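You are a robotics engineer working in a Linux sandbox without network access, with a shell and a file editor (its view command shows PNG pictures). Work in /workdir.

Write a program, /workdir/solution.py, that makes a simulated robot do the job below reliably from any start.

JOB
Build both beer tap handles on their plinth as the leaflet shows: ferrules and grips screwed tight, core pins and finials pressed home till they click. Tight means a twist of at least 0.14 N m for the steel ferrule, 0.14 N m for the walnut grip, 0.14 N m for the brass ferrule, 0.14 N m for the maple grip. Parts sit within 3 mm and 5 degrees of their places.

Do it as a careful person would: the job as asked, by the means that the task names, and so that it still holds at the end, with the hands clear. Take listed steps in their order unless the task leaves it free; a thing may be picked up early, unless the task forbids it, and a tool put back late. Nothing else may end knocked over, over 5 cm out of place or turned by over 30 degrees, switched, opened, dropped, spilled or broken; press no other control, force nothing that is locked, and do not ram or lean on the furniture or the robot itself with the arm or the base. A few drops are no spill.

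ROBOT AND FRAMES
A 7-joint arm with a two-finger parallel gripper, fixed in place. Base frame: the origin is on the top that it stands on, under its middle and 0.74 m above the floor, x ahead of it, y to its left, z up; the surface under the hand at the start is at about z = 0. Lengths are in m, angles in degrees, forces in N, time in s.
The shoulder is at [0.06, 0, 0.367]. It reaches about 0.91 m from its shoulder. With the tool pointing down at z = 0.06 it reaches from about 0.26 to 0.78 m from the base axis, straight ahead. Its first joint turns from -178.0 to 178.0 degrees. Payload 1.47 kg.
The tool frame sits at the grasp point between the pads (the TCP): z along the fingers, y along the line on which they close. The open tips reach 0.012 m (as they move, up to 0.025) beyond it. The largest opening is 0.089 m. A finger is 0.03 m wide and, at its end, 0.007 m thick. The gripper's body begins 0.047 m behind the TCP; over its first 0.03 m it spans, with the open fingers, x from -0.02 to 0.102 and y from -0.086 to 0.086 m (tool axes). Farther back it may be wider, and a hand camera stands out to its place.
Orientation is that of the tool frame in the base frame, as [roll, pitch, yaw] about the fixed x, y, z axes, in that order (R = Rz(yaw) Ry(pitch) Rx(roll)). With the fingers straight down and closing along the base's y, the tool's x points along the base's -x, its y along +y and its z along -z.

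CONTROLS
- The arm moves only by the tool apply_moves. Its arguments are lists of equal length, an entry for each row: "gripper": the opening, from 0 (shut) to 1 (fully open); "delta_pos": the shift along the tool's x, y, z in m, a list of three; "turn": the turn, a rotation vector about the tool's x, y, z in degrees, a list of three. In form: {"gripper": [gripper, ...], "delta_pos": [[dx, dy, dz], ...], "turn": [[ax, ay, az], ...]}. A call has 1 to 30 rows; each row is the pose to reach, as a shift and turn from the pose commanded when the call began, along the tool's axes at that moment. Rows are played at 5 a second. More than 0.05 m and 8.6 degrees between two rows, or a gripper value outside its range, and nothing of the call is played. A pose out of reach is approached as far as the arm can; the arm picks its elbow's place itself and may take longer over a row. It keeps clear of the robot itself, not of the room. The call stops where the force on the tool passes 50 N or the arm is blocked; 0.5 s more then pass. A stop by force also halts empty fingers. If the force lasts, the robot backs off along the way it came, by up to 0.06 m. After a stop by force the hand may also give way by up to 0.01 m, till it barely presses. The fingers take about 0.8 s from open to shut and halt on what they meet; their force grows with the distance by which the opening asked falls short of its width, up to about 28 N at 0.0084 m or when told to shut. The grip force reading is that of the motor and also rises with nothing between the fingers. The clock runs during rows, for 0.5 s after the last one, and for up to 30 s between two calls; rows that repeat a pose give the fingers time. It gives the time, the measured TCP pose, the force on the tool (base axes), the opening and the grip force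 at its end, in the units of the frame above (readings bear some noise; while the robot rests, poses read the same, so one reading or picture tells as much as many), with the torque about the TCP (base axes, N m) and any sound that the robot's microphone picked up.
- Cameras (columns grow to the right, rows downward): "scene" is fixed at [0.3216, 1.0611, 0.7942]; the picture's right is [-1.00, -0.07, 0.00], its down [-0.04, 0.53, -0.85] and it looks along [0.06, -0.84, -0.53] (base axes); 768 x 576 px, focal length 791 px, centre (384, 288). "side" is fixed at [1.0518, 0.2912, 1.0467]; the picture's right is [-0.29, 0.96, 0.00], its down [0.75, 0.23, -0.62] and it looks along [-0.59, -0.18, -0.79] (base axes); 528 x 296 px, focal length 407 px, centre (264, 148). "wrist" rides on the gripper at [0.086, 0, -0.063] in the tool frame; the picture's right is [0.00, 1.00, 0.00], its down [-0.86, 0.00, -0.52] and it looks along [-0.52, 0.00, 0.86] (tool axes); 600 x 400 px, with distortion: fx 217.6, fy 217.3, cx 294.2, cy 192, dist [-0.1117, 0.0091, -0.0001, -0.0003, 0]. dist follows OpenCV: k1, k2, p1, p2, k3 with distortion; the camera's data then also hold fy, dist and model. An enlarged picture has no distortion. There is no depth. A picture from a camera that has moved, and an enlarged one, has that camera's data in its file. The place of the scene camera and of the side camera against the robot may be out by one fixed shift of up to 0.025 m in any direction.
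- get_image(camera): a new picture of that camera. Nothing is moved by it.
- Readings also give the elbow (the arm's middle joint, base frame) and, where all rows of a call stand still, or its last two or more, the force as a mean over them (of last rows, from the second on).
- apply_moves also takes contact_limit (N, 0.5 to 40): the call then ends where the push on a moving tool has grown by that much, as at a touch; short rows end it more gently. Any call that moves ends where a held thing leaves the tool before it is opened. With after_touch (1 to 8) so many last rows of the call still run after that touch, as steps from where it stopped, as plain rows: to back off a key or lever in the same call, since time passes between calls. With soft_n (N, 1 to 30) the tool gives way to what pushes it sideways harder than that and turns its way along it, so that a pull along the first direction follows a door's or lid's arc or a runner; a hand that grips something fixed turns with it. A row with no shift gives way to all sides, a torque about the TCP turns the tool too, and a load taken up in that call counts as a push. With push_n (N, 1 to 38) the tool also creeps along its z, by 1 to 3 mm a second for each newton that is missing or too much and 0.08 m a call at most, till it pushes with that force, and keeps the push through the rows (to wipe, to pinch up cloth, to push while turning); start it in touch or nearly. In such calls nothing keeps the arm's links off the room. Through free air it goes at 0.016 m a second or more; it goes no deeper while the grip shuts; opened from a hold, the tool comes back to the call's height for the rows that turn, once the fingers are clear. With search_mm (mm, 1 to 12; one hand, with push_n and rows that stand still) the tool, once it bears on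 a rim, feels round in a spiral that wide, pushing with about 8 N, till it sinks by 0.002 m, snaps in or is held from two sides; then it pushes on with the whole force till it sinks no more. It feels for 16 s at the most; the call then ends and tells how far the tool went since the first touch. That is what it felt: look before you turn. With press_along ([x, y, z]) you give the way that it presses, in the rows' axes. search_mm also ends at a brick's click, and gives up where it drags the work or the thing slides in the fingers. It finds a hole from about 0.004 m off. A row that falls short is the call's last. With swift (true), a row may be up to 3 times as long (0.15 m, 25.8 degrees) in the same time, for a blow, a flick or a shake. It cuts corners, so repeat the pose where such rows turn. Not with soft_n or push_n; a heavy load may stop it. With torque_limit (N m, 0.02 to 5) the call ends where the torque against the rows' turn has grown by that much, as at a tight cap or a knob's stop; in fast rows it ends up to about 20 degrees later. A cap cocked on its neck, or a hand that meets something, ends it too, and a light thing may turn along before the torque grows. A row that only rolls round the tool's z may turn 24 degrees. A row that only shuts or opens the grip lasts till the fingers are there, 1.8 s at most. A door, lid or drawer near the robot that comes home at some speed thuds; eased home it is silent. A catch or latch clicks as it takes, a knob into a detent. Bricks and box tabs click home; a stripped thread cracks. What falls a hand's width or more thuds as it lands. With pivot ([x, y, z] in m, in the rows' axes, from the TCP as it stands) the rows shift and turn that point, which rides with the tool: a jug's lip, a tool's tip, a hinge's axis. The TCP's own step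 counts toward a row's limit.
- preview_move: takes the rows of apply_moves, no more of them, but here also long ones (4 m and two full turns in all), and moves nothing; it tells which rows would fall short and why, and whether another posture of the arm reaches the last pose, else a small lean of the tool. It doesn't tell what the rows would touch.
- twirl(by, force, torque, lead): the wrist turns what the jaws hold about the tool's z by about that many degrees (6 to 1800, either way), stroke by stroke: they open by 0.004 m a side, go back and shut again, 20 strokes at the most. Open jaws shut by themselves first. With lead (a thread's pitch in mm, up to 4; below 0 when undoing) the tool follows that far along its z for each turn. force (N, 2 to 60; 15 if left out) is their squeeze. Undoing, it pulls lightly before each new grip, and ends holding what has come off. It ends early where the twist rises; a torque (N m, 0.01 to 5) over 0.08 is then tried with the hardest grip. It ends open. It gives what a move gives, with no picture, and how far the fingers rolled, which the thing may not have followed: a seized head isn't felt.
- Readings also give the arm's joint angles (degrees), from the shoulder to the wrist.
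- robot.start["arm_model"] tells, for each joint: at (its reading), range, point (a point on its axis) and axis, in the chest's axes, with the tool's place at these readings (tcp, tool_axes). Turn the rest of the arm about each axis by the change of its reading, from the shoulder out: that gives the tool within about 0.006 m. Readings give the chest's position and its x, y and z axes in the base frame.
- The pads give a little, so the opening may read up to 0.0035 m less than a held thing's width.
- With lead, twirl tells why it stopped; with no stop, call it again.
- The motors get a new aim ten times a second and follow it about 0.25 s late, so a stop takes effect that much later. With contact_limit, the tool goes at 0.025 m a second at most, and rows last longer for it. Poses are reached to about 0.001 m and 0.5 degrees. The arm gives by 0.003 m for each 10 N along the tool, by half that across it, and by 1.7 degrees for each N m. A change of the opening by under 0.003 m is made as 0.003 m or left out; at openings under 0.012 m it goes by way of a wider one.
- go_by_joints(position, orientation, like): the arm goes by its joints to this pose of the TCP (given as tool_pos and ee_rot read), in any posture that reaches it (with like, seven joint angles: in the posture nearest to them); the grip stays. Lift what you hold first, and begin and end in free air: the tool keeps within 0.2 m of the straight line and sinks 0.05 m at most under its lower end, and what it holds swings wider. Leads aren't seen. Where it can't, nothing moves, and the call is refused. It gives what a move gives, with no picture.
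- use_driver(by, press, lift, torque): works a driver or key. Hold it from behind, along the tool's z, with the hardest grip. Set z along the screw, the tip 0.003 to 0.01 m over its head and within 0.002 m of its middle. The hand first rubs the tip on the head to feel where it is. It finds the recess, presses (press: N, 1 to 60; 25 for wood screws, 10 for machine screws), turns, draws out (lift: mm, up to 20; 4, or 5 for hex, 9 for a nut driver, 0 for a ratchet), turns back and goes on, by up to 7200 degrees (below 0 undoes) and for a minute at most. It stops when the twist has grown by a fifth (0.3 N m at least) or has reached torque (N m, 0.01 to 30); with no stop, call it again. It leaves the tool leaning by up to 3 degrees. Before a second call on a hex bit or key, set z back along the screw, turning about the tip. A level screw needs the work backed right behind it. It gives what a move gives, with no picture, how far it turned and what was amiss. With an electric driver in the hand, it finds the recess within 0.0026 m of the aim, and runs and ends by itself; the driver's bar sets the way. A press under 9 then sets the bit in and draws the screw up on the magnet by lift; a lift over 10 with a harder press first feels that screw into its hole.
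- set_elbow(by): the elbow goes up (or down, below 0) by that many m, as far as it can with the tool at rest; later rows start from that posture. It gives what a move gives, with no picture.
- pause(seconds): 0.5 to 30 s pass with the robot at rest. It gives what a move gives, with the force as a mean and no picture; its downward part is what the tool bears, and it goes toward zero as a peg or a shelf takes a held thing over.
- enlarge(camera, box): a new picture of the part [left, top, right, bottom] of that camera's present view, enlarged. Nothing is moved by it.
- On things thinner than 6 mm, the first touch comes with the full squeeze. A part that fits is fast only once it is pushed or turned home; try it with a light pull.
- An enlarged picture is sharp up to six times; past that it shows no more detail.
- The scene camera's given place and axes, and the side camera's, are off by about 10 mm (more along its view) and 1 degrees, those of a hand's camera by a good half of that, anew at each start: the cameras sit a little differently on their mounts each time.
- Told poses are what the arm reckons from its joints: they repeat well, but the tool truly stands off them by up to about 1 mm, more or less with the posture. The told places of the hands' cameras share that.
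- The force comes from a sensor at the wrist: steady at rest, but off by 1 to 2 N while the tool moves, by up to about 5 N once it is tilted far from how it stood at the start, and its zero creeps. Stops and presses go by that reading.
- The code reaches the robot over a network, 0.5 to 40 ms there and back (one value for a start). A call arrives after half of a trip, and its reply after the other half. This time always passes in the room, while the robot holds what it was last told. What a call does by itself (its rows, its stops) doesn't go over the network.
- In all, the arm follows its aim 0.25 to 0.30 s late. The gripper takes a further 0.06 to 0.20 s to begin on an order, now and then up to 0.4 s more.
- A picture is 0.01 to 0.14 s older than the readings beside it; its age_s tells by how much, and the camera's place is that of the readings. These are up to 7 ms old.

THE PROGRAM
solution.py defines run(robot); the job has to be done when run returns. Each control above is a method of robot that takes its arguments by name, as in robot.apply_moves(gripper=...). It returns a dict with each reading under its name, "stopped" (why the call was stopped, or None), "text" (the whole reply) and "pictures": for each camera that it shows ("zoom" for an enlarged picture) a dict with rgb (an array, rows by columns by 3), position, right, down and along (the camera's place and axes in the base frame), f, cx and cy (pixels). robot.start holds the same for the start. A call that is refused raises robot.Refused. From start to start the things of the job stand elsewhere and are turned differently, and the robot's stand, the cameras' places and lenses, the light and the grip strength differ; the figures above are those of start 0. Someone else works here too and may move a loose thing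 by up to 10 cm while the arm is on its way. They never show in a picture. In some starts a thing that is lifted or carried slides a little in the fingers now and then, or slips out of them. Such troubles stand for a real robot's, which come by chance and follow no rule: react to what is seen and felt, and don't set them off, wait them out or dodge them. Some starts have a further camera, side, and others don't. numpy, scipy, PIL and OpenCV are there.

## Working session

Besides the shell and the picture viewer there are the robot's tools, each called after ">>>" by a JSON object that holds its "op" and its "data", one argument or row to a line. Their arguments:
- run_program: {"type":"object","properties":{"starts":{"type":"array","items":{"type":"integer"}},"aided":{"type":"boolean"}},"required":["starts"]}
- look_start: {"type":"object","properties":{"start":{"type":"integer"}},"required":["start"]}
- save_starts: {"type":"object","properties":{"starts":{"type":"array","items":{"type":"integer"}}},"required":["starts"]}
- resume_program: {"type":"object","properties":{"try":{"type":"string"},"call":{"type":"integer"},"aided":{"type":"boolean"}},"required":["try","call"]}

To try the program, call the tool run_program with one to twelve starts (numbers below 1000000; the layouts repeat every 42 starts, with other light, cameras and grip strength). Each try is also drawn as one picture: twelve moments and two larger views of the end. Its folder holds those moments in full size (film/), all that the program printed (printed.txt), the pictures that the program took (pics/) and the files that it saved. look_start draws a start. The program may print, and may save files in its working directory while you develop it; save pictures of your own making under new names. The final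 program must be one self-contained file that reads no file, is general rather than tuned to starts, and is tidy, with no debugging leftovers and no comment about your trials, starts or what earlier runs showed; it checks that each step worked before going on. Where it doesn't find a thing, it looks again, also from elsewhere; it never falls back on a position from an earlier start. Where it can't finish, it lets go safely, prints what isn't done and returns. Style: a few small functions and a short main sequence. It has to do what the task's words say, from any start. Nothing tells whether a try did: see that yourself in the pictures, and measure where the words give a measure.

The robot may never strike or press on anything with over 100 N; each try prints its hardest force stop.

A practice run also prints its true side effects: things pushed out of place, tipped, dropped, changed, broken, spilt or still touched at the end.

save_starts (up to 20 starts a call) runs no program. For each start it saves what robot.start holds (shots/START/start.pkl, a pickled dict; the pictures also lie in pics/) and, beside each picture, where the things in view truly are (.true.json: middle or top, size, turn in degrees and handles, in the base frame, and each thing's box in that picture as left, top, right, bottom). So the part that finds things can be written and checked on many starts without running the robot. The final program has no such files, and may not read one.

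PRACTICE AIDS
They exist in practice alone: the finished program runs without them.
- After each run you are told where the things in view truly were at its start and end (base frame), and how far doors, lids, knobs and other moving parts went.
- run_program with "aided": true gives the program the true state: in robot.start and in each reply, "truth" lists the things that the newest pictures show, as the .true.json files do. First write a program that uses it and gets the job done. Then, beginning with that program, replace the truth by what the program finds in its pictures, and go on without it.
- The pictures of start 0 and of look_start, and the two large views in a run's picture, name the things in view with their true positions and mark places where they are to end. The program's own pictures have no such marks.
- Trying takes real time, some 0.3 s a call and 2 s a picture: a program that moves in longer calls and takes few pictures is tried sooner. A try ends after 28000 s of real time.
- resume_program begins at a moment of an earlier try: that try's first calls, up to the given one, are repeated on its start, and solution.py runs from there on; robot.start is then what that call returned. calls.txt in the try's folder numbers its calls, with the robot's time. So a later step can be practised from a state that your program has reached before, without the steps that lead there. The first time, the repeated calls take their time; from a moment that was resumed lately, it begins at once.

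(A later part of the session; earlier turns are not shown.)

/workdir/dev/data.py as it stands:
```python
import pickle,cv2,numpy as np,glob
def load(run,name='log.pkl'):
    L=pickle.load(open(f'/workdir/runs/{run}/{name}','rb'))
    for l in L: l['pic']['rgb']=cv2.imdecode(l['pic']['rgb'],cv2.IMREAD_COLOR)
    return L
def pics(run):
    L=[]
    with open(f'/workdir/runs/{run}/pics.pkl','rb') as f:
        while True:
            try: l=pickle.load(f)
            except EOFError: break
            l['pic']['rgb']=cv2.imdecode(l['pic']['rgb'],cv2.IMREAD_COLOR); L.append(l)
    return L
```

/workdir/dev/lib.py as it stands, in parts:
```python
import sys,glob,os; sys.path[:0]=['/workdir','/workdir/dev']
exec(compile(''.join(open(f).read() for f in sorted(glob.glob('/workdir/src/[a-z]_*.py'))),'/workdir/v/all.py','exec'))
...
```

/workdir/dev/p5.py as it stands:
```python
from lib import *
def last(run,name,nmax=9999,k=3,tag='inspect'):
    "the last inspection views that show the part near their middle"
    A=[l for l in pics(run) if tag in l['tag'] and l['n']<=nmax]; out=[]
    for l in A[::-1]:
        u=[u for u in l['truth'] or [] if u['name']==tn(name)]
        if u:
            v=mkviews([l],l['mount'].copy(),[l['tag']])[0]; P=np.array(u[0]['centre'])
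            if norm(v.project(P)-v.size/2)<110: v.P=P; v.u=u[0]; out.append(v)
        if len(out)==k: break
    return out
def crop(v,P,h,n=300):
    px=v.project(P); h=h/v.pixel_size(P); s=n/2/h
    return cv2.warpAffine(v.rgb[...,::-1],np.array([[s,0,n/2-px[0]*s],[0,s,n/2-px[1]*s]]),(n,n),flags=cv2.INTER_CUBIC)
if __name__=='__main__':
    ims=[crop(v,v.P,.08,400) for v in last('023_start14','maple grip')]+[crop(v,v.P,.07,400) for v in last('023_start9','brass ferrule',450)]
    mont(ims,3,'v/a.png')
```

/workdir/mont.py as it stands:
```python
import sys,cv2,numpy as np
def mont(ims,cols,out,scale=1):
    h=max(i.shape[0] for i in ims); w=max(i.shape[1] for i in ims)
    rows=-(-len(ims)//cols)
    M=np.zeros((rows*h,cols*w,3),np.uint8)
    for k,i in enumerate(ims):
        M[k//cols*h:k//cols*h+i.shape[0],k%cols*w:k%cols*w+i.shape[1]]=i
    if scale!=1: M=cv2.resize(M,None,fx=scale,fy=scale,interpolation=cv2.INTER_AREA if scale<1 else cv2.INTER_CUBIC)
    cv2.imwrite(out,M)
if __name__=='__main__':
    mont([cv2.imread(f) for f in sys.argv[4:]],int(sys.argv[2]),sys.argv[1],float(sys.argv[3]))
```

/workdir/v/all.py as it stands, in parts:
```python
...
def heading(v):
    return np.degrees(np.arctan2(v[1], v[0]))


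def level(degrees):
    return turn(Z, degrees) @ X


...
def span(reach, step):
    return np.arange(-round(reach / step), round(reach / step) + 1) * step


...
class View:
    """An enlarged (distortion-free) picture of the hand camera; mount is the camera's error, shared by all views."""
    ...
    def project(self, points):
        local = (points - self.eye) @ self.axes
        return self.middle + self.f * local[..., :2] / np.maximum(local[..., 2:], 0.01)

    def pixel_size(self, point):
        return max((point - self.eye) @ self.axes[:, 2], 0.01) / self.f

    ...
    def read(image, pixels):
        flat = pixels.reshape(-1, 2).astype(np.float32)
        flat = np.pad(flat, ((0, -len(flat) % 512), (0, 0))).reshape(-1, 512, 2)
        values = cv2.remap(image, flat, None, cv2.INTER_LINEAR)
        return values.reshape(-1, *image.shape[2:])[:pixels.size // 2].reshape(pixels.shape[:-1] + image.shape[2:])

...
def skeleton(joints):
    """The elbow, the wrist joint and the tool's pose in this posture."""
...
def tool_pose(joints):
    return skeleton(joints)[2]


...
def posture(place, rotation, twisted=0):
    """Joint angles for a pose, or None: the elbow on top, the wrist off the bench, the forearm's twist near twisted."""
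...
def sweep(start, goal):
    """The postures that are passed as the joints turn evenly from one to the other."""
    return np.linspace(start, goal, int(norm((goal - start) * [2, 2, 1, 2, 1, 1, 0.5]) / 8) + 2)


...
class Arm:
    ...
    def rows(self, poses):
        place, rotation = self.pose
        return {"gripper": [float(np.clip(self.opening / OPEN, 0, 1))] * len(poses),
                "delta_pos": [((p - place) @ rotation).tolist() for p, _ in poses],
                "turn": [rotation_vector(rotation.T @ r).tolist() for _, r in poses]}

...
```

```bash
cd /workdir && ls runs/024_start6 runs | head -120 | tr '\n' ' '; python3 - <<'E'
import json
t=json.load(open('/workdir/shots/0/pics/000_scene.true.json')) if __import__('os').path.exists('/workdir/shots/0/pics/000_scene.true.json') else None
print(json.dumps(t)[:2500])
E
```

```text
runs: 004_start2 005_start2 006_start0 006_start17 006_start5 007_start12 007_start30 007_start5 007_start9 008_start9 009_start9 010_start9 011_start9 012_start9 013_start12 013_start5 014_start0 014_start12 014_start15 014_start23 014_start27 014_start28 014_start6 014_start7 015_start15 015_start27 016_start0 016_start1 016_start13 016_start21 016_start28 016_start29 016_start6 016_start7 017_start0 017_start9 018_start9 019_start9 020_start9 021_start0 021_start9 022_start0 022_start1 022_start13 022_start15 022_start6 022_start9 023_start0 023_start13 023_start14 023_start15 023_start6 023_start7 023_start9 024_start0 024_start13 024_start14 024_start23 024_start27 024_start6 024_start9  runs/024_start6: calls.txt events.txt film film.png log.txt pics pics.pkl printed.txt solution.py {"time_s": 0.0, "things": [{"name": "red collar", "centre": [0.396, 0.242, 0.006], "size": [0.036, 0.036, 0.012], "yaw": 134.0, "tilt": 0, "foot_top_z":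 [0.0, 0.012], "box": [359, 454, 385, 477]}, {"name": "white collar", "centre": [0.504, 0.098, 0.019], "size": [0.032, 0.032, 0.012], "yaw": -33.0, "tilt": 6, "foot_top_z": [0.011, 0.028], "box": [301, 381, 322, 399]}, {"name": "wooden barrel", "centre": [0.348, -0.181, 0.021], "size": [0.04, 0.04, 0.042], "yaw": -93.0, "tilt": 0, "foot_top_z": [0.0, 0.042], "box": [407, 286, 428, 313]}, {"name": "black collar", "centre": [0.205, -0.311, 0.02], "size": [0.036, 0.036, 0.012], "yaw": -133.0, "tilt": 0, "foot_top_z": [0.014, 0.026], "box": [483, 261, 501, 275]}, {"name": "blue collar", "centre": [0.252, -0.19, 0.02], "size": [0.032, 0.032, 0.012], "yaw": -158.0, "tilt": 0, "foot_top_z": [0.014, 0.026], "box": [460, 293, 478, 307]}, {"name": "wooden hop cone", "centre": [0.279, -0.059, 0.021], "size": [0.041, 0.041, 0.042], "yaw": -153.0, "tilt": 0, "foot_top_z": [0.0, 0.042], "box": [443, 325, 466, 353]}, {"name": "steel ferrule", "centre": [0.392, 0.052, 0.013], "size": [0.026, 0.026, 0.037], "yaw": -90.0, "tilt": 90, "foot_top_z": [0.0, 0.026], "box": [377, 370, 395, 392]}, {"name": "walnut grip", "centre": [0.257, 0.018, 0.016], "size": [0.034, 0.034, 0.062], "yaw": 155.0, "tilt": 85, "foot_top_z": [-0.01, 0.041], "box": [450, 355, 484, 386]}, {"name": "steel core pin", "centre": [0.568, -0.017, 0.063], "size": [0.01, 0.01, 0.098], "yaw": 40.0, "tilt": 0, "foot_top_z": [0.014, 0.112], "box": [278, 299, 287, 338]}, {"name": "steel finial", "centre": [0.659, 0.071, 0.015], "size": [0.029, 0.029, 0.029], "yaw": 7.0, "tilt": 180, "foot_top_z": [0.0, 0.029], "box": [210, 367, 229, 387]}, {"name": "brass ferrule", "centre": [0.293, -0.244, 0.027], "size": [0.026, 0.026, 0.037], "yaw": -12.0, "tilt": 90, "foot_top_z": [0.014, 0.04], "box": [438, 274, 459, 289]}, {"name": "maple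 grip", "centre": [0.175, -0.243, 0.029], "size": [0.034, 0.034, 0.062], "yaw": -133.0, "tilt": 84, "foot_top_z": [0.009, 0.05], "box": [493, 273, 524, 295]}, {"name": "brass core pin", "centre": [0.245, -0.273, 0.063], "size": [0.01, 0.01, 0.098], "yaw": 43.0, "tilt": 0, "foot_top_z": [0.014, 0.112], "box": [470, 234, 478, 270]}, {"name": "brass finial", "centre": [0.098, -0.298, 0.016], "size": [0.028, 0.028, 0.032], "yaw": -176.0, "tilt": 0, "foot_top_z": [0.0, 0.032], "box": [539, 268, 554, 281]}, {"name": "barrel handle rack", "centre":
```

```bash
cd /workdir && cat > v/q2.py <<'E'
import sys; sys.path.insert(0,'/workdir/dev')
from lib import *
from p5 import crop
ims=[]
for run,ns in (('024_start6',(524,526,528,1467)),('024_start14',(493,495,497,501))):
    L=pics(run); rows=[[],[]]
    for l in L:
        if l['n'] in ns:
            v=View(l['pic'],l['mount']); v.rgb=l['pic']['rgb']
            t=[t for t in l['truth'] if t['name']=='brass core pin'][0]
            d=level(t['yaw']+(90 if run.endswith('t6') else 90))
            best=max([level(t['yaw']+k) for k in (0,90)],key=lambda d:-v.read(v.tones,v.project(np.array(t['centre'])+np.outer(span(.04,.01),d)))[:,2].mean())
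            print(run,heading(best),t['yaw'])
            for r,s in zip(rows,(1,-1)): r.append(crop(v,np.array(t['centre'])+s*.045*best,.013,300))
    ims+=rows[0]+rows[1]
mont(ims,4,'v/a.png')
E
python3 v/q2.py
```

```text
024_start6 113.0 23.0
024_start6 113.0 23.0
024_start6 113.0 23.0
024_start6 113.0 23.0
024_start14 -68.00000000000001 -158.0
024_start14 -68.00000000000001 -158.0
024_start14 -68.00000000000001 -158.0
024_start14 -68.00000000000001 -158.0
```

View /workdir/v/a.png

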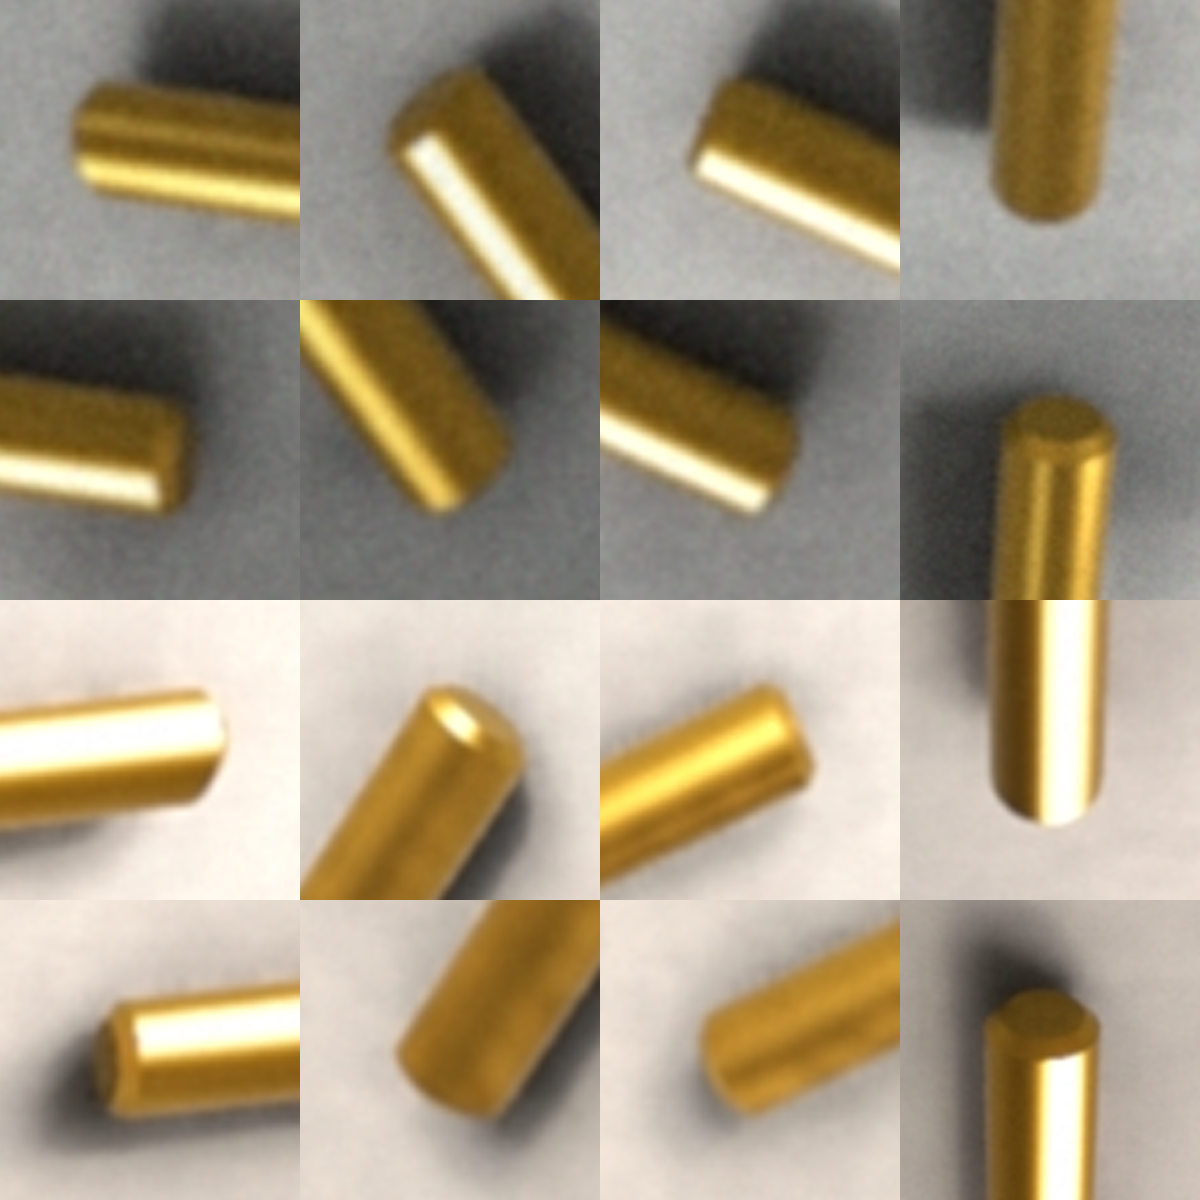

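```bash
cd /workdir && cat > v/q3.py <<'E'
import sys; sys.path.insert(0,'/workdir/dev')
from lib import *
from p5 import crop
ims=[]
for run in ('024_start6','024_start14','024_start27','024_start9'):
    for l in pics(run):
        if 'still_there' in l['tag']:
            v=View(l['pic'],l['mount']); v.rgb=l['pic']['rgb']
            for t in l['truth']:
                if 'pin' in t['name'] and norm((np.array(t['centre'])-l['state']['tool_pos'])[:2])<.05:
                    if t['tilt']<10: P=np.array(t['centre'])+.048*Z
                    else: P=np.array(t['centre'])-.048*level(t['yaw']+90)
                    print(run,l['n'],t['name'],t['tilt'],v.pixel_size(P)*1000,norm(v.eye-P))
                    ims.append(crop(v,P,.010,300))
mont(ims,4,'v/a.png')
E
python3 v/q3.py
```

```text
024_start6 389 steel core pin 0 0.2892549857359328 0.13871570845328954
024_start6 425 brass core pin 0 0.2863833533762854 0.13836993714502127
024_start6 1467 brass core pin 90 0.3174093869989219 0.1533345876391002
024_start14 369 steel core pin 0 0.25654617674510743 0.12391536796010598
024_start14 408 brass core pin 0 0.25502823121320817 0.1228650491531549
024_start14 501 brass core pin 90 0.27851652894733564 0.13647241735587606
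024_start27 486 steel core pin 0 0.2705380335004922 0.13035673517673174
024_start27 529 brass core pin 0 0.2708449112359916 0.1308436494761244
024_start9 552 steel core pin 0 0.2764683784564586 0.13278309254784473
024_start9 595 brass core pin 0 0.2769248723384807 0.13319850918796144
```

View /workdir/v/a.png

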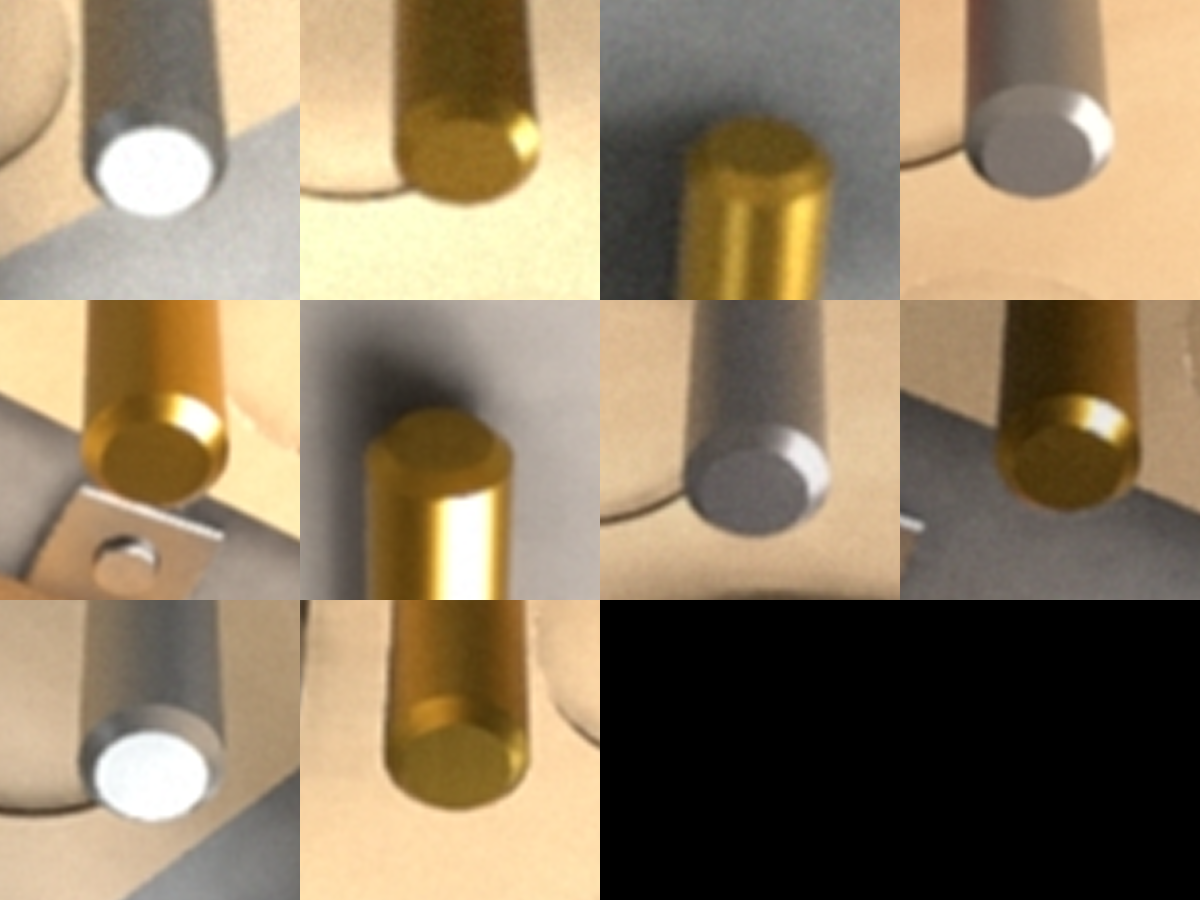

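```bash
cd /workdir && for f in runs/02[1-4]_start*/events.txt; do python3 - "$f" <<'E'
import sys,re
L=open(sys.argv[1]).read().split('\n'); k=0; out=[]; nm=''
for l in L:
    if ' grasp ' in l: k+=1; nm=' '.join(l.split()[2:4])
    if 'left the tool' in l or ('thud' in l): out.append((k,nm))
print(sys.argv[1].split('/')[1],'grasps',k,out)
E
done
```

```text
022_start0 grasps 21 []
022_start1 grasps 5 [(5, 'brass ferrule')]
022_start13 grasps 46 []
022_start15 grasps 11 [(2, 'steel ferrule')]
022_start6 grasps 10 []
022_start9 grasps 14 [(3, 'steel ferrule'), (9, 'maple grip'), (12, 'steel pin'), (14, 'steel pin')]
023_start0 grasps 14 []
023_start13 grasps 21 []
023_start14 grasps 6 []
023_start15 grasps 26 [(1, 'steel ferrule'), (21, 'brass finial'), (25, 'brass finial')]
023_start6 grasps 4 []
023_start7 grasps 14 [(1, 'steel finial'), (2, 'steel finial')]
023_start9 grasps 7 [(1, 'steel ferrule'), (3, 'steel ferrule'), (6, 'brass ferrule'), (7, 'brass ferrule')]
024_start0 grasps 22 []
024_start13 grasps 0 []
024_start14 grasps 11 []
024_start23 grasps 16 [(1, 'steel ferrule'), (7, 'walnut grip')]
024_start27 grasps 20 []
024_start6 grasps 22 []
024_start9 grasps 24 [(2, 'steel ferrule'), (17, 'barrel cost'), (23, 'brass finial')]
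```

```bash
cd /workdir && cat > v/q4.py <<'E'
import sys; sys.path.insert(0,'/workdir/dev')
from lib import *
R=Rotation.from_euler('xyz',[179.8,-82.7,71.7],degrees=True).as_matrix(); P=np.array([0.4638,0.1831,0.2599])
q0=np.array([-8,-10,8,140,-7,48,-108.])
for tw in (0,100,-100):
    q=posture(P,R,tw); print(tw,q)
q=posture(P,R,0)
for j in sweep(q0,q)[::3]: print(np.round(j),tool_pose(j)[0],skeleton(j)[1])
s=pickle.load(open('/workdir/shots/0/start.pkl','rb'))
print(s['arm_model'])
E
python3 v/q4.py; grep -n '^507\|^506' runs/024_start14/calls.txt | cut -c1-400;  sed -n '505,508p' runs/024_start14/calls.txt | cut -c1-400
```

```text
0 [-10.3415  41.3007   0.     134.7825 -82.3709 -82.1613   4.    ]
100 [  -5.9585    9.4892   -0.      147.848    98.9061   78.4477 -158.    ]
-100 [-10.3415  41.3007   0.     134.7825 -82.3709 -82.1613   4.    ]
[  -8.  -10.    8.  140.   -7.   48. -108.] [ 0.458  -0.0196  0.2604] [0.3732 0.0026 0.5033]
[ -8.  -4.   7. 139. -16.  32. -94.] [ 0.5175 -0.0298  0.2487] [ 0.3885 -0.0067  0.4712]
[ -9.   3.   6. 139. -26.  15. -80.] [ 0.5662 -0.019   0.2394] [ 0.4003 -0.0158  0.4372]
[ -9.   9.   5. 138. -35.  -1. -66.] [0.5987 0.0108 0.2308] [ 0.4083 -0.0245  0.4017]
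[ -9.  16.   4. 137. -45. -17. -52.] [0.6102 0.054  0.2235] [ 0.4124 -0.0328  0.3651]
[ -9.  22.   3. 137. -54. -33. -38.] [0.5988 0.1023 0.2199] [ 0.4125 -0.0405  0.3277]
[-10.  28.   2. 136. -64. -50. -24.] [0.5661 0.1458 0.2235] [ 0.4085 -0.0477  0.2901]
[-10.  35.   1. 135. -73. -66. -10.] [0.518  0.1752 0.2368] [ 0.4004 -0.0541  0.2527]
[-10.  41.   0. 135. -82. -82.   4.] [0.4639 0.1831 0.2599] [ 0.3881 -0.0599  0.2161]
{'at': [85.69, -48.71, -59.27, 134.16, -41.03, 79.37, -133.03], 'range': [[-175.0, 175.0], [-116.0, 118.0], [-175.0, 175.0], [-3.0, 181.0], [-175.0, 175.0], [-95.0, 178.0], [-175.0, 175.0]], 'point': [[0.06, 0.0, 0.0], [0.06, 0.0, 0.0], [0.0434, -0.2195, 0.1934], [0.0898, -0.2053, 0.2135], [0.3646, 0.0132, 0.2079], [0.3646, 0.0132, 0.2079], [0.4166, 0.0687, 0.1109]], 'axis': [[0.0, 0.0, 1.0], [-0.9972, 0.0752, 0.0], [-0.0565, -0.7493, 0.6599], [-0.4669, 0.604, 0.6459], [0.6725, 0.7168, -0.1842], [-0.7291, 0.6844, 0.0008], [-0.0004, 0.0008, -1.0]], 'slides': [False, False, False, False, False, False, False], 'tcp': [0.4165, 0.0688, -0.0389], 'tool_axes': [[-1.0, 0.0027, 0.0004], [0.0027, 1.0, 0.0008], [-0.0004, 0.0008, -1.0]]}
506:506 1168.5 s preview_move
507:507 1169.5 s apply_moves
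505 1168.5 s go_by_joints
506 1168.5 s preview_move
507 1169.5 s apply_moves
508 1172.7 s apply_moves
```

```bash
cd /workdir && grep -n 'pin' runs/024_start14/events.txt | sed -n '1,14p' | cut -c1-170; awk '$1>=372 && $1<=384' runs/024_start14/log.txt | cut -c1-250; grep -h -B1 "'search_mm'" runs/024_start*/log.txt | grep -v '^--' | grep -v '^##' | sed -E 's/ t [0-9.]+//; s/\[-?1[0-9]{2}\.[0-9], [^]]*\]//; s/q \[[^]]*\]//; s/the tool went since the first touch//; s/it sank and bears again, or is held from two sides/SANK/; s/.push_n.: 4, .search_mm.: 5/S/; s/.contact_limit.: 3//' | cut -c1-190
```

```text
2:59 inspect steel pin: steel pin at [180.3 294.7  61.2] tilt 0 sc 0.50 m 0.65 err [-0.7  0.7 -1.8] tt 0
3:65 inspect brass pin: brass pin at [634.2 249.7  60.8] tilt 0 sc 0.50 m 0.64 err [ 0.2 -0.3 -2.2] tt 0
51:368 grasp steel pin cost 0.2 fits 1 pitch 0 w 10+16 tilt 0 side 0 roll 4 in hand [ 0.  0. 47.]
52:380 seated steel pin foot 99.5
54:404 on handle off [-1.5 -0.3  0.1] steel pin at [366.2 206.5 141.1] tilt 0 sc 0.45 m 0.59 err [-0.8 -0.5 -0.9] tt 1
55:404 DONE steel pin t=983.0
56:407 grasp brass pin cost 0.2 fits 1 pitch 0 w 10+16 tilt 0 side 0 roll 0 in hand [ 0.  0. 47.]
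61:437 inspect brass pin: brass pin at [475.9 -55.1   2.4] tilt 93 sc 0.44 m 0.24 err [-1.1 -1.1 -2.6] tt 90
62:479 inspect brass pin: brass pin at [636.8 247.4  45.9] tilt 22 sc 0.29 m -0.15 err [159.8 301.4  40.9] tt 90
63:485 inspect brass pin: brass pin at [190.5 311.8   3.2] tilt 89 sc 0.40 m -0.18 err [-286.5  365.8   -1.8] tt 90
64:491 inspect brass pin: brass pin at [374.3 252.1  23.9] tilt 89 sc 0.46 m -0.05 err [-102.7  306.1   18.9] tt 90
65:497 inspect brass pin: brass pin at [476.8 -55.6   2.5] tilt 89 sc 0.63 m 0.46 err [-0.2 -1.6 -2.5] tt 90
67:500 grasp brass pin cost 6.1 fits 1 pitch 82 w 10+16 tilt -7 side 0 roll 115 in hand [-35.   0.  29.]
69:513 seated brass pin foot 98.8
372 take/close_on mv1  t 950.1 [0.1801, 0.2945, 0.1084] [-179.9, -0.1, 71.9] F [0.2, 0.2, 0.0] Tz 0.0 q [65, 2, 3, 160, 0, 18, -4] w 0.0101 | 
373 take mv5  t 951.7 [0.1803, 0.2945, 0.1826] [-179.8, -0.1, 71.9] F [-0.3, 0.2, -0.6] Tz -0.01 q [64, -14, 4, 159, 2, 35, -6] w 0.0101 | 
374 seat mv2  t 952.9 [0.1803, 0.2948, 0.2601] [-179.8, -0.1, 71.8] F [-0.2, 0.2, -0.8] Tz -0.01 q [66, -25, 2, 153, 1, 52, -5] w 0.0101 | 
375 seat go_by_joints  t 955.1 [0.367, 0.2075, 0.2605] [-179.9, 0.0, 33.8] F [-0.2, 0.3, -0.9] Tz 0.0 q [33, -14, 1, 143, 0, 51, 0] w 0.0101 | 
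377 seat mv1  t 956.7 [0.3686, 0.2066, 0.2212] [-179.9, 0.0, 33.8] F [-0.1, 0.2, -0.8] Tz -0.01 q [33, -9, 1, 146, 0, 43, 0] w 0.0101 | 
378 seat mv15 {'contact_limit': 3} t 960.3 [0.3679, 0.2064, 0.1999] [179.9, 0.0, 34.3] F [0.6, 1.5, 1.3] Tz 0.0 q [33, -7, 1, 148, 0, 39, 0] w 0.0101 | 
379 seat mv1  t 961.1 [0.3669, 0.2065, 0.1994] [179.7, -0.2, 33.8] F [1.1, -0.2, 1.7] Tz 0.0 q [33, -7, 1, 148, 0, 39, 0] w 0.0101 | 
380 seat mv3 {'contact_limit': 4} t 962.3 [0.3675, 0.2066, 0.1957] [180.0, 0.1, 33.8] F [0.6, -0.6, 3.4] Tz 0.0 q [33, -6, 1, 148, 0, 38, 0] w 0.0101 | 
381 press mv1  t 963.1 [0.3678, 0.2063, 0.1938] [180.0, 0.1, 33.9] F [0.1, -0.3, 3.9] Tz 0.0 q [33, -6, 1, 148, 0, 38, 0] w 0.0101 | 
382 press mv1  t 963.9 [0.3675, 0.2066, 0.1936] [179.9, 0.1, 33.8] F [0.7, -1.2, 4.7] Tz 0.01 q [33, -6, 1, 148, 0, 38, 0] w 0.0101 | 
383 press mv1  t 964.6 [0.3676, 0.2068, 0.1932] [179.8, 0.1, 33.8] F [0.3, -1.6, 6.3] Tz 0.0 q [33, -6, 1, 148, 0, 38, 0] w 0.0101 | 
384 press mv1  t 965.4 [0.368, 0.2068, 0.1927] [-179.9, -0.1, 33.7] F [0.1, -2.5, 8.4] Tz 0.0 q [33, -5, 1, 148, 0, 38, 0] w 0.0101 | 
366 seat mv15 {} [0.3075, -0.128, 0.1224]  F [0.0, 0.4, 0.3] Tz 0.0  w 0.0327 | stopped in row 13: contact
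367 seat mv2 {S} [0.307, -0.127, 0.1157]  F [-0.5, -2.0, 5.7] Tz 0.01  w 0.0327 | : [-0.0003, 0.0006, -0.0001]
400 seat mv16 {} [0.3811, -0.0542, 0.2022]  F [0.4, 1.0, -0.4] Tz 0.0  w 0.0099 | stopped in row 15: contact
401 seat mv2 {S} [0.3809, -0.0536, 0.1932]  F [0.4, 0.8, 1.2] Tz 0.01  w 0.0099 | : [-0.0004, 0.001, -0.0055] ; stopped in row 2: SANK
448 seat mv16 {} [0.3085, -0.1285, 0.203]  F [0.2, 0.6, -0.1] Tz 0.0  w 0.0099 | stopped in row 16: contact
449 seat mv2 {S} [0.3082, -0.1246, 0.1933]  F [-0.5, -1.1, 1.0] Tz 0.01  w 0.0099 | : [-0.0004, 0.0038, -0.0059] ; stopped in row 2: SANK
496 seat mv15 {} [0.3815, -0.0546, 0.2196]  F [0.4, 0.4, 1.0] Tz -0.01  w 0.0357 | stopped in row 13: contact
497 seat mv2 {S} [0.3801, -0.0524, 0.1613]  F [0.8, 0.3, 1.0] Tz -0.01  w 0.0357 | : [-0.0022, 0.0022, -0.058]
523 seat mv15 {} [0.3077, -0.1282, 0.2182]  F [-0.3, 0.4, 1.4] Tz 0.0  w 0.0357 | stopped in row 12: contact
524 seat mv2 {S} [0.3084, -0.1259, 0.1601]  F [0.1, 0.1, 0.7] Tz -0.01  w 0.0357 | : [0.0002, 0.0026, -0.0579]
599 seat mv15 {} [0.3813, -0.0545, 0.2174]  F [-0.3, 0.4, 0.5] Tz 0.0  w 0.0309 | stopped in row 14: contact
600 seat mv2 {S} [0.3807, -0.0545, 0.1952]  F [0.0, 0.5, 1.9] Tz -0.01  w 0.0309 | : [-0.0014, 0.0004, -0.0221] ; stopped in row 2: SANK
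723 seat mv15 {} [0.3828, -0.0548, 0.2192]  F [-0.5, 0.7, 1.2] Tz -0.01  w 0.0315 | stopped in row 12: contact
724 seat mv2 {S} [0.3862, -0.0513, 0.219]  F [-1.0, 0.8, 2.0] Tz -0.01  w 0.0315 | : [0.0042, 0.0036, 0.0001]
799 seat mv15 {} [0.3814, -0.0543, 0.2207]  F [-0.9, 0.3, 1.0] Tz 0.0  w 0.0285 | stopped in row 13: contact
800 seat mv2 {S} [0.3835, -0.0528, 0.2086]  F [-1.2, 0.4, 1.6] Tz 0.0  w 0.0285 | : [0.0025, 0.0015, -0.0122] ; stopped in row 2: SANK
290 seat mv15 {} [0.368, 0.2071, 0.1207]  F [0.1, 0.1, -0.8] Tz 0.0  w 0.0333 | stopped in row 13: contact
291 seat mv2 {S} [0.3699, 0.2076, 0.1152]  F [-4.8, -1.2, 3.7] Tz -0.01  w 0.0325 | : [0.0018, 0.001, -0.0001]
344 seat mv16 {} [0.4715, 0.2067, 0.1204]  F [-0.2, 0.0, -0.9] Tz -0.02  w 0.0333 | stopped in row 13: contact
345 seat mv2 {S} [0.472, 0.2064, 0.1147]  F [-0.1, -0.1, 0.4] Tz 0.0  w 0.0333 | : [0.0001, 0.0, 0.0] ; stopped in row 2: SANK
417 seat mv15 {} [0.4725, 0.2072, 0.2131]  F [0.4, 0.5, -1.8] Tz 0.0  w 0.0095 | stopped in row 8: contact
418 seat mv2 {S} [0.4764, 0.205, 0.2061]  F [-1.2, 3.8, 2.0] Tz -0.02  w 0.0101 | : [0.0037, -0.0025, -0.0068]
510 seat mv15 {} [0.4641, 0.1838, 0.1973]  F [-0.5, 0.3, -0.1] Tz -0.1  w 0.0095 | stopped in row 13: contact
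511 seat mv2 {S} [0.4673, 0.1854, 0.1863]  F [-2.3, 1.2, 3.9] Tz -0.04  w 0.0101 | : [0.0033, 0.002, -0.007]
301 seat mv15 {} [0.2559, 0.1831, 0.0667]  F [0.6, -0.1, 0.4] Tz 0.02  w 0.0252 | stopped in row 14: contact
302 seat mv2 {S} [0.2576, 0.1828, 0.0598]  F [-0.1, 0.6, 0.6] Tz 0.02  w 0.0252 | : [0.0014, -0.0002, -0.0065] ; stopped in row 2: SANK
363 seat mv15 {} [0.2582, 0.0788, 0.064]  F [0.1, 0.1, -1.4] Tz 0.0  w 0.0252 | stopped in row 15: contact
364 seat mv2 {S} [0.2587, 0.0788, 0.0585]  F [0.7, 0.3, -2.4] Tz -0.02  w 0.0252 | : [0.0005, -0.0006, -0.006] ; stopped in row 2: SANK
575 seat mv16 {} [0.2576, 0.0792, 0.1226]  F [0.0, -0.5, -0.5] Tz -0.01  w 0.0333 | stopped in row 13: contact
576 seat mv2 {S} [0.258, 0.0787, 0.1167]  F [1.1, 0.2, -0.1] Tz -0.01  w 0.0333 | : [0.0005, -0.0008, -0.0058] ; stopped in row 2: SANK
609 seat mv15 {} [0.2566, 0.1826, 0.2035]  F [-0.4, -0.2, -1.5] Tz -0.01  w 0.0095 | stopped in row 14: contact
610 seat mv2 {S} [0.2571, 0.1832, 0.1942]  F [0.1, 0.4, 0.2] Tz 0.0  w 0.0095 | : [0.0002, 0.0003, -0.0096] ; stopped in row 2: SANK
650 seat mv15 {} [0.2563, 0.079, 0.2036]  F [-0.5, -0.3, -1.0] Tz 0.0  w 0.0101 | stopped in row 14: contact
651 seat mv2 {S} [0.2568, 0.0792, 0.1976]  F [-0.5, 0.4, -0.1] Tz -0.02  w 0.0101 | : [-0.0003, -0.0007, -0.0058] ; stopped in row 2: SANK
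211 seat mv15 {} [0.3683, 0.3052, 0.0654]  F [-0.4, -0.6, -1.1] Tz 0.0  w 0.0252 | stopped in row 13: contact
212 seat mv2 {S} [0.3684, 0.3047, 0.0603]  F [-1.7, 1.4, -1.1] Tz 0.0  w 0.0252 | : [0.0003, -0.0009, 0.0004]
495 seat mv15 {} [0.368, 0.3054, 0.2021]  F [-1.7, -0.4, -0.7] Tz 0.02  w 0.01 | stopped in row 14: contact
496 seat mv2 {S} [0.3647, 0.302, 0.1933]  F [-1.0, -0.1, 0.6] Tz 0.02  w 0.01 | : [-0.0032, -0.003, -0.0054] ; stopped in row 2: SANK
538 seat mv15 {} [0.4717, 0.3049, 0.2023]  F [-1.2, -0.7, -0.7] Tz 0.02  w 0.01 | stopped in row 15: contact
539 seat mv2 {S} [0.4721, 0.3071, 0.1925]  F [-0.8, -0.2, 0.6] Tz 0.01  w 0.01 | : [0.0002, 0.0024, -0.0056] ; stopped in row 2: SANK
607 seat mv15 {} [0.4722, 0.3042, 0.2208]  F [-1.5, -0.8, -0.7] Tz -0.01  w 0.0355 | stopped in row 14: contact
608 seat mv2 {S} [0.4719, 0.3042, 0.1542]  F [-1.3, -0.9, -0.4] Tz 0.01  w 0.0355 | : [-0.0009, -0.0005, -0.0666]
703 seat mv15 {} [0.4725, 0.3053, 0.2165]  F [-1.4, -0.3, 0.6] Tz 0.02  w 0.032 | stopped in row 14: contact
704 seat mv2 {S} [0.4732, 0.3054, 0.1927]  F [-1.7, -0.7, 1.0] Tz 0.02  w 0.032 | : [0.0008, 0.0005, -0.0239] ; stopped in row 2: SANK
188 seat mv16 {} [0.3097, -0.0529, 0.0643]  F [0.5, -0.5, -0.8] Tz -0.01  w 0.0261 | stopped in row 15: contact
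189 seat mv2 {S} [0.3103, -0.0537, 0.0582]  F [0.5, -1.5, 1.0] Tz -0.02  w 0.0261 | : [0.0003, -0.0004, -0.0057] ; stopped in row 2: SANK
1482 seat mv15 {} [0.216, -0.1352, 0.1959]  F [-1.1, -0.9, 0.2] Tz 0.03  w 0.0099 | stopped in row 13: contact
1483 seat mv2 {S} [0.2135, -0.139, 0.1884]  F [-0.9, -0.6, 0.0] Tz 0.03  w 0.0099 | : [-0.0022, -0.0038, -0.0072] ; stopped in row 2: SANK
1628 seat mv16 {} [0.3145, -0.0544, 0.2153]  F [-0.2, -0.3, -0.7] Tz 0.02  w 0.0348 | stopped in row 16: contact
1629 seat mv2 {S} [0.3139, -0.0526, 0.1437]  F [0.2, -1.6, 0.2] Tz 0.03  w 0.0348 | : [-0.0007, 0.0019, 0.0001] ; stopped in row 2: SANK
1758 seat mv15 {} [0.2357, -0.1269, 0.217]  F [0.0, -0.6, -0.4] Tz 0.0  w 0.0357 | stopped in row 14: contact
1759 seat mv2 {S} [0.237, -0.1286, 0.144]  F [0.1, 0.4, 0.7] Tz 0.0  w 0.0348 | : [0.0001, -0.0012, -0.0003] ; stopped in row 2: SANK
1968 seat mv15 {} [0.2365, -0.1272, 0.2162]  F [-0.2, -0.4, -0.1] Tz 0.02  w 0.0321 | stopped in row 14: contact
1969 seat mv2 {S} [0.2399, -0.1277, 0.1908]  F [-2.0, 2.0, 3.8] Tz 0.03  w 0.0312 | : [0.0029, -0.0006, -0.0012]
2040 seat mv16 {} [0.31, -0.0534, 0.2183]  F [0.0, -0.3, -1.4] Tz 0.01  w 0.0288 | stopped in row 15: contact
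2041 seat mv2 {S} [0.3159, -0.0525, 0.2083]  F [-2.6, -0.5, 4.4] Tz 0.01  w 0.0288 | : [0.0053, 0.0011, 0.0001]
561 seat mv15 {} [0.4159, -0.018, 0.2018]  F [-0.3, 0.2, 0.0] Tz 0.0  w 0.0099 | stopped in row 15: contact
562 seat mv2 {S} [0.4186, -0.0183, 0.1917]  F [0.5, 1.0, 4.4] Tz -0.01  w 0.0099 | : [0.0025, -0.0004, -0.0067]
817 seat mv16 {} [0.4164, -0.0175, 0.2198]  F [-0.2, 0.0, 0.5] Tz 0.01  w 0.0313 | stopped in row 15: contact
818 seat mv2 {S} [0.4173, -0.0178, 0.1954]  F [-0.5, -0.4, 2.0] Tz 0.01  w 0.0313 | : [-0.0002, -0.0005, -0.024] ; stopped in row 2: SANK
843 seat mv15 {} [0.3427, -0.0917, 0.2182]  F [-0.5, 0.1, 0.9] Tz 0.01  w 0.0309 | stopped in row 13: contact
844 seat mv2 {S} [0.343, -0.0917, 0.1932]  F [-0.4, 0.2, 1.5] Tz 0.02  w 0.0309 | : [0.0002, 0.0001, -0.0243] ; stopped in row 2: SANK
```

```bash
cd /workdir && grep -n 'pin' runs/022_start9/events.txt | cut -c1-170 | head -40; grep -B4 'left the tool' runs/022_start9/log.txt | grep -v '^##' | tail -12 | cut -c1-220; python3 - <<'E'
import sys; sys.path.insert(0,'/workdir/dev')
from data import pics
last=None
for l in pics('022_start9'):
    for t in l['truth'] or []:
        if t['name']=='steel core pin' and (t['centre'],t['yaw'])!=last: last=t['centre'],t['yaw']; print(l['n'],l['tag'],t['centre'],t['yaw'],t['tilt'])
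E
```

```text
5:65 inspect steel pin: steel pin at [603.8  38.6  61.7] tilt 0 sc 0.52 m 0.67 err [-1.2 -0.4 -1.3] tt 0
7:73 inspect brass pin: brass pin at [ 285.9 -289.1   61.5] tilt 0 sc 0.47 m 0.60 err [-1.1 -0.1 -1.5] tt 0
84:551 grasp steel pin cost 0.2 fits 1 pitch 0 w 10+16 tilt 0 side 0 roll -4 in hand [ 0.  0. 47.]
85:561 in hand steel pin sc 0.59 moved [-2.4  0.   4.6] turned 9.1 true [ 0.5  0.  -1.6] tt 0
86:565 seated steel pin foot 104.4
91:609 inspect steel pin: steel pin at [426.5  -5.2  47.4] tilt 21 sc 0.22 m -0.58 err [-148.5   34.8   42.4] tt 90
94:655 inspect steel pin: steel pin at [621.4  25.8  19.8] tilt 70 sc 0.30 m -0.72 err [46.4 65.8 14.8] tt 90
96:664 inspect steel pin: steel pin at [ 286.  -289.1   62. ] tilt 0 sc 0.47 m 0.00 err [-289.  -249.1   57. ] tt 90
97:670 inspect steel pin: steel pin at [639.8 115.    5.8] tilt 90 sc 0.39 m 0.11 err [ 64.8 155.    0.8] tt 90
98:676 inspect steel pin: steel pin at [591.7 -82.4  22.4] tilt 71 sc 0.32 m 0.14 err [ 16.7 -42.4  17.4] tt 90
100:684 inspect steel pin: steel pin at [ 312.2 -195.    11.7] tilt 94 sc 0.31 m 0.01 err [-262.8 -155.     6.7] tt 90
101:690 inspect steel pin: steel pin at [558.1 199.1  12.4] tilt 90 sc 0.31 m -0.04 err [-16.9 239.1   7.4] tt 90
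102:696 inspect steel pin: steel pin at [ 160.4 -116.7   12.9] tilt 90 sc 0.43 m 0.12 err [-414.6  -76.7    7.9] tt 90
103:702 inspect steel pin: steel pin at [ 163.6 -114.4   13.3] tilt 90 sc 0.44 m 0.20 err [-411.4  -74.4    8.3] tt 90
104:702 stock taken t=1317.3 missing ['steel pin']
105:742 inspect steel pin: steel pin at [619.2  26.8  35. ] tilt 44 sc 0.26 m -0.71 err [44.2 66.8 30. ] tt 90
106:748 inspect steel pin: steel pin at [ 285.9 -289.    61.1] tilt 0 sc 0.50 m 0.00 err [-289.1 -249.    56.1] tt 90
107:754 inspect steel pin: steel pin at [595.4 -75.9  19.7] tilt 85 sc 0.35 m 0.16 err [ 20.4 -35.9  14.7] tt 90
109:762 inspect steel pin: steel pin at [ 284.5 -160.3   21.8] tilt 70 sc 0.26 m -0.03 err [-290.5 -120.3   16.8] tt 90
110:768 inspect steel pin: steel pin at [551.9 205.6  11.1] tilt 90 sc 0.32 m 0.04 err [-23.1 245.6   6.1] tt 90
112:776 inspect steel pin: steel pin at [ 260.4 -126.9   23.5] tilt 68 sc 0.24 m 0.05 err [-314.6  -86.9   18.5] tt 90
113:782 inspect steel pin: steel pin at [ 418.8 -262.3   23.3] tilt 77 sc 0.52 m 0.27 err [-156.2 -222.3   18.3] tt 90
114:788 inspect steel pin: steel pin at [591.5 -79.6  21.8] tilt 71 sc 0.41 m 0.19 err [ 16.5 -39.6  16.8] tt 90
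116:791 grasp steel pin cost 5.4 fits 1 pitch 60 w 10+8 tilt -17 side -12 roll -91 in hand [-22.   0.  39.]
119:811 inspect steel pin: steel pin at [ 424.4 -259.6   20.1] tilt 74 sc 0.40 m 0.15 err [-150.6 -219.6   15.1] tt 90
123:859 inspect steel pin: steel pin at [620.5  24.9  19.7] tilt 70 sc 0.31 m -0.68 err [45.5 64.9 14.7] tt 90
125:867 inspect steel pin: steel pin at [ 285.9 -289.    61.4] tilt 0 sc 0.49 m 0.00 err [-289.1 -249.    56.4] tt 90
126:873 inspect steel pin: steel pin at [630.8 123.5   5.2] tilt 90 sc 0.40 m 0.11 err [ 55.8 163.5   0.2] tt 90
127:879 inspect steel pin: steel pin at [ 294.1 -171.6   12.3] tilt 87 sc 0.33 m -0.08 err [-280.9 -131.6    7.3] tt 90
128:885 inspect steel pin: steel pin at [ 401.5 -287.7    7.1] tilt 87 sc 0.45 m 0.19 err [-173.5 -247.7    2.1] tt 90
129:891 inspect steel pin: steel pin at [ 264.2 -126.3   25.4] tilt 67 sc 0.33 m -0.10 err [-310.8  -86.3   20.4] tt 90
130:897 inspect steel pin: steel pin at [438.3 112.5  13.4] tilt 90 sc 0.37 m -0.04 err [-136.7  152.5    8.4] tt 90
131:903 inspect steel pin: steel pin at [158.9 190.8   2.1] tilt 89 sc 0.17 m 0.01 err [-416.1  230.8   -2.9] tt 90
132:903 stock taken t=1631.8 missing ['steel pin']
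133:943 inspect steel pin: steel pin at [617.2  24.2  35.2] tilt 46 sc 0.25 m -0.71 err [42.2 64.2 30.2] tt 90
134:949 inspect steel pin: steel pin at [ 285.8 -289.1   61.2] tilt 0 sc 0.51 m 0.00 err [-289.2 -249.1   56.2] tt 90
135:955 inspect steel pin: steel pin at [600.3 -73.   18.1] tilt 84 sc 0.34 m 0.13 err [ 25.3 -33.   13.1] tt 90
137:963 inspect steel pin: steel pin at [ 289.  -162.9   11.7] tilt 93 sc 0.30 m 0.04 err [-286.  -122.9    6.7] tt 90
139:972 inspect steel pin: steel pin at [ 267.  -128.8   10.6] tilt 90 sc 0.23 m 0.06 err [-308.   -88.8    5.6] tt 90
140:978 inspect steel pin: steel pin at [573.5 -40.    5.3] tilt 90 sc 0.60 m 0.44 err [-1.5 -0.   0.3] tt 90
243 enlarge take/still_there
244 take/close_on mv1  t 344.9 [0.3387, 0.3061, 0.075] [-179.8, 0.0, 48.0] F [-0.2, -0.1, -0.2] Tz 0.0 q [48, 21, 0, 140, 0, 19, -1] w 0.0411 | 
245 take/close_on mv15 {'contact_limit': 4} t 348.5 [0.339, 0.306, 0.0297] [-179.8, 0.0, 48.0] F [-0.4, -0.3, 0.3] Tz 0.0 q [48, 30, 0, 138, 0, 12, -1] w 0.0411 | 
246 take/close_on mv1  t 349.6 [0.339, 0.306, 0.0297] [179.7, -0.3, 48.0] F [-0.2, -0.2, 0.3] Tz 0.0 q [48, 30, 0, 138, 0, 12, 0] w 0.0258 | 
247 take mv6  t 351.0 [0.3385, 0.3059, 0.0693] [-179.8, 0.0, 48.0] F [-0.3, 0.0, -0.6] Tz 0.0 q [47, 22, 0, 140, 0, 18, -1] w 0.0075 | stopped in row 5: the held thing left the tool
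--
417 enlarge take/still_there
418 take/close_on mv1  t 827.2 [0.2258, -0.3823, 0.0782] [-167.4, 17.5, -47.8] F [-0.7, 1.0, 0.1] Tz -0.04 q [-67, 31, -2, 119, 8, 51, -26] w 0.0496 | 
419 take/close_on mv15 {'contact_limit': 4} t 830.8 [0.2236, -0.3659, 0.0364] [-167.3, 17.6, -47.8] F [-0.5, 0.9, 0.5] Tz -0.02 q [-67, 35, -2, 122, 10, 44, -27] w 0.0496 | 
420 take/close_on mv1  t 831.9 [0.2236, -0.3659, 0.0365] [-167.3, 17.6, -47.8] F [-0.2, 1.2, 0.6] Tz -0.03 q [-67, 35, -2, 122, 10, 44, -27] w 0.0337 | 
421 take mv6  t 833.8 [0.2262, -0.3815, 0.1068] [-167.7, 17.6, -47.8] F [-0.4, 1.2, 0.5] Tz -0.03 q [-66, 26, -3, 120, 8, 55, -25] w 0.0 | stopped in row 6: the held thing left the tool
3 find_plinth [0.605, 0.039, 0.063] 45.0 0
561 seat/look_in_hand/look_in_hand [0.416, -0.018, 0.176] 42.0 0
597 seen_on_handle [0.575, -0.04, 0.005] 104.0 90
991 seat/look_in_hand/look_in_hand [0.416, -0.019, 0.172] 134.0 0
1025 seen_on_handle [0.442, -0.164, 0.005] -169.0 90
```

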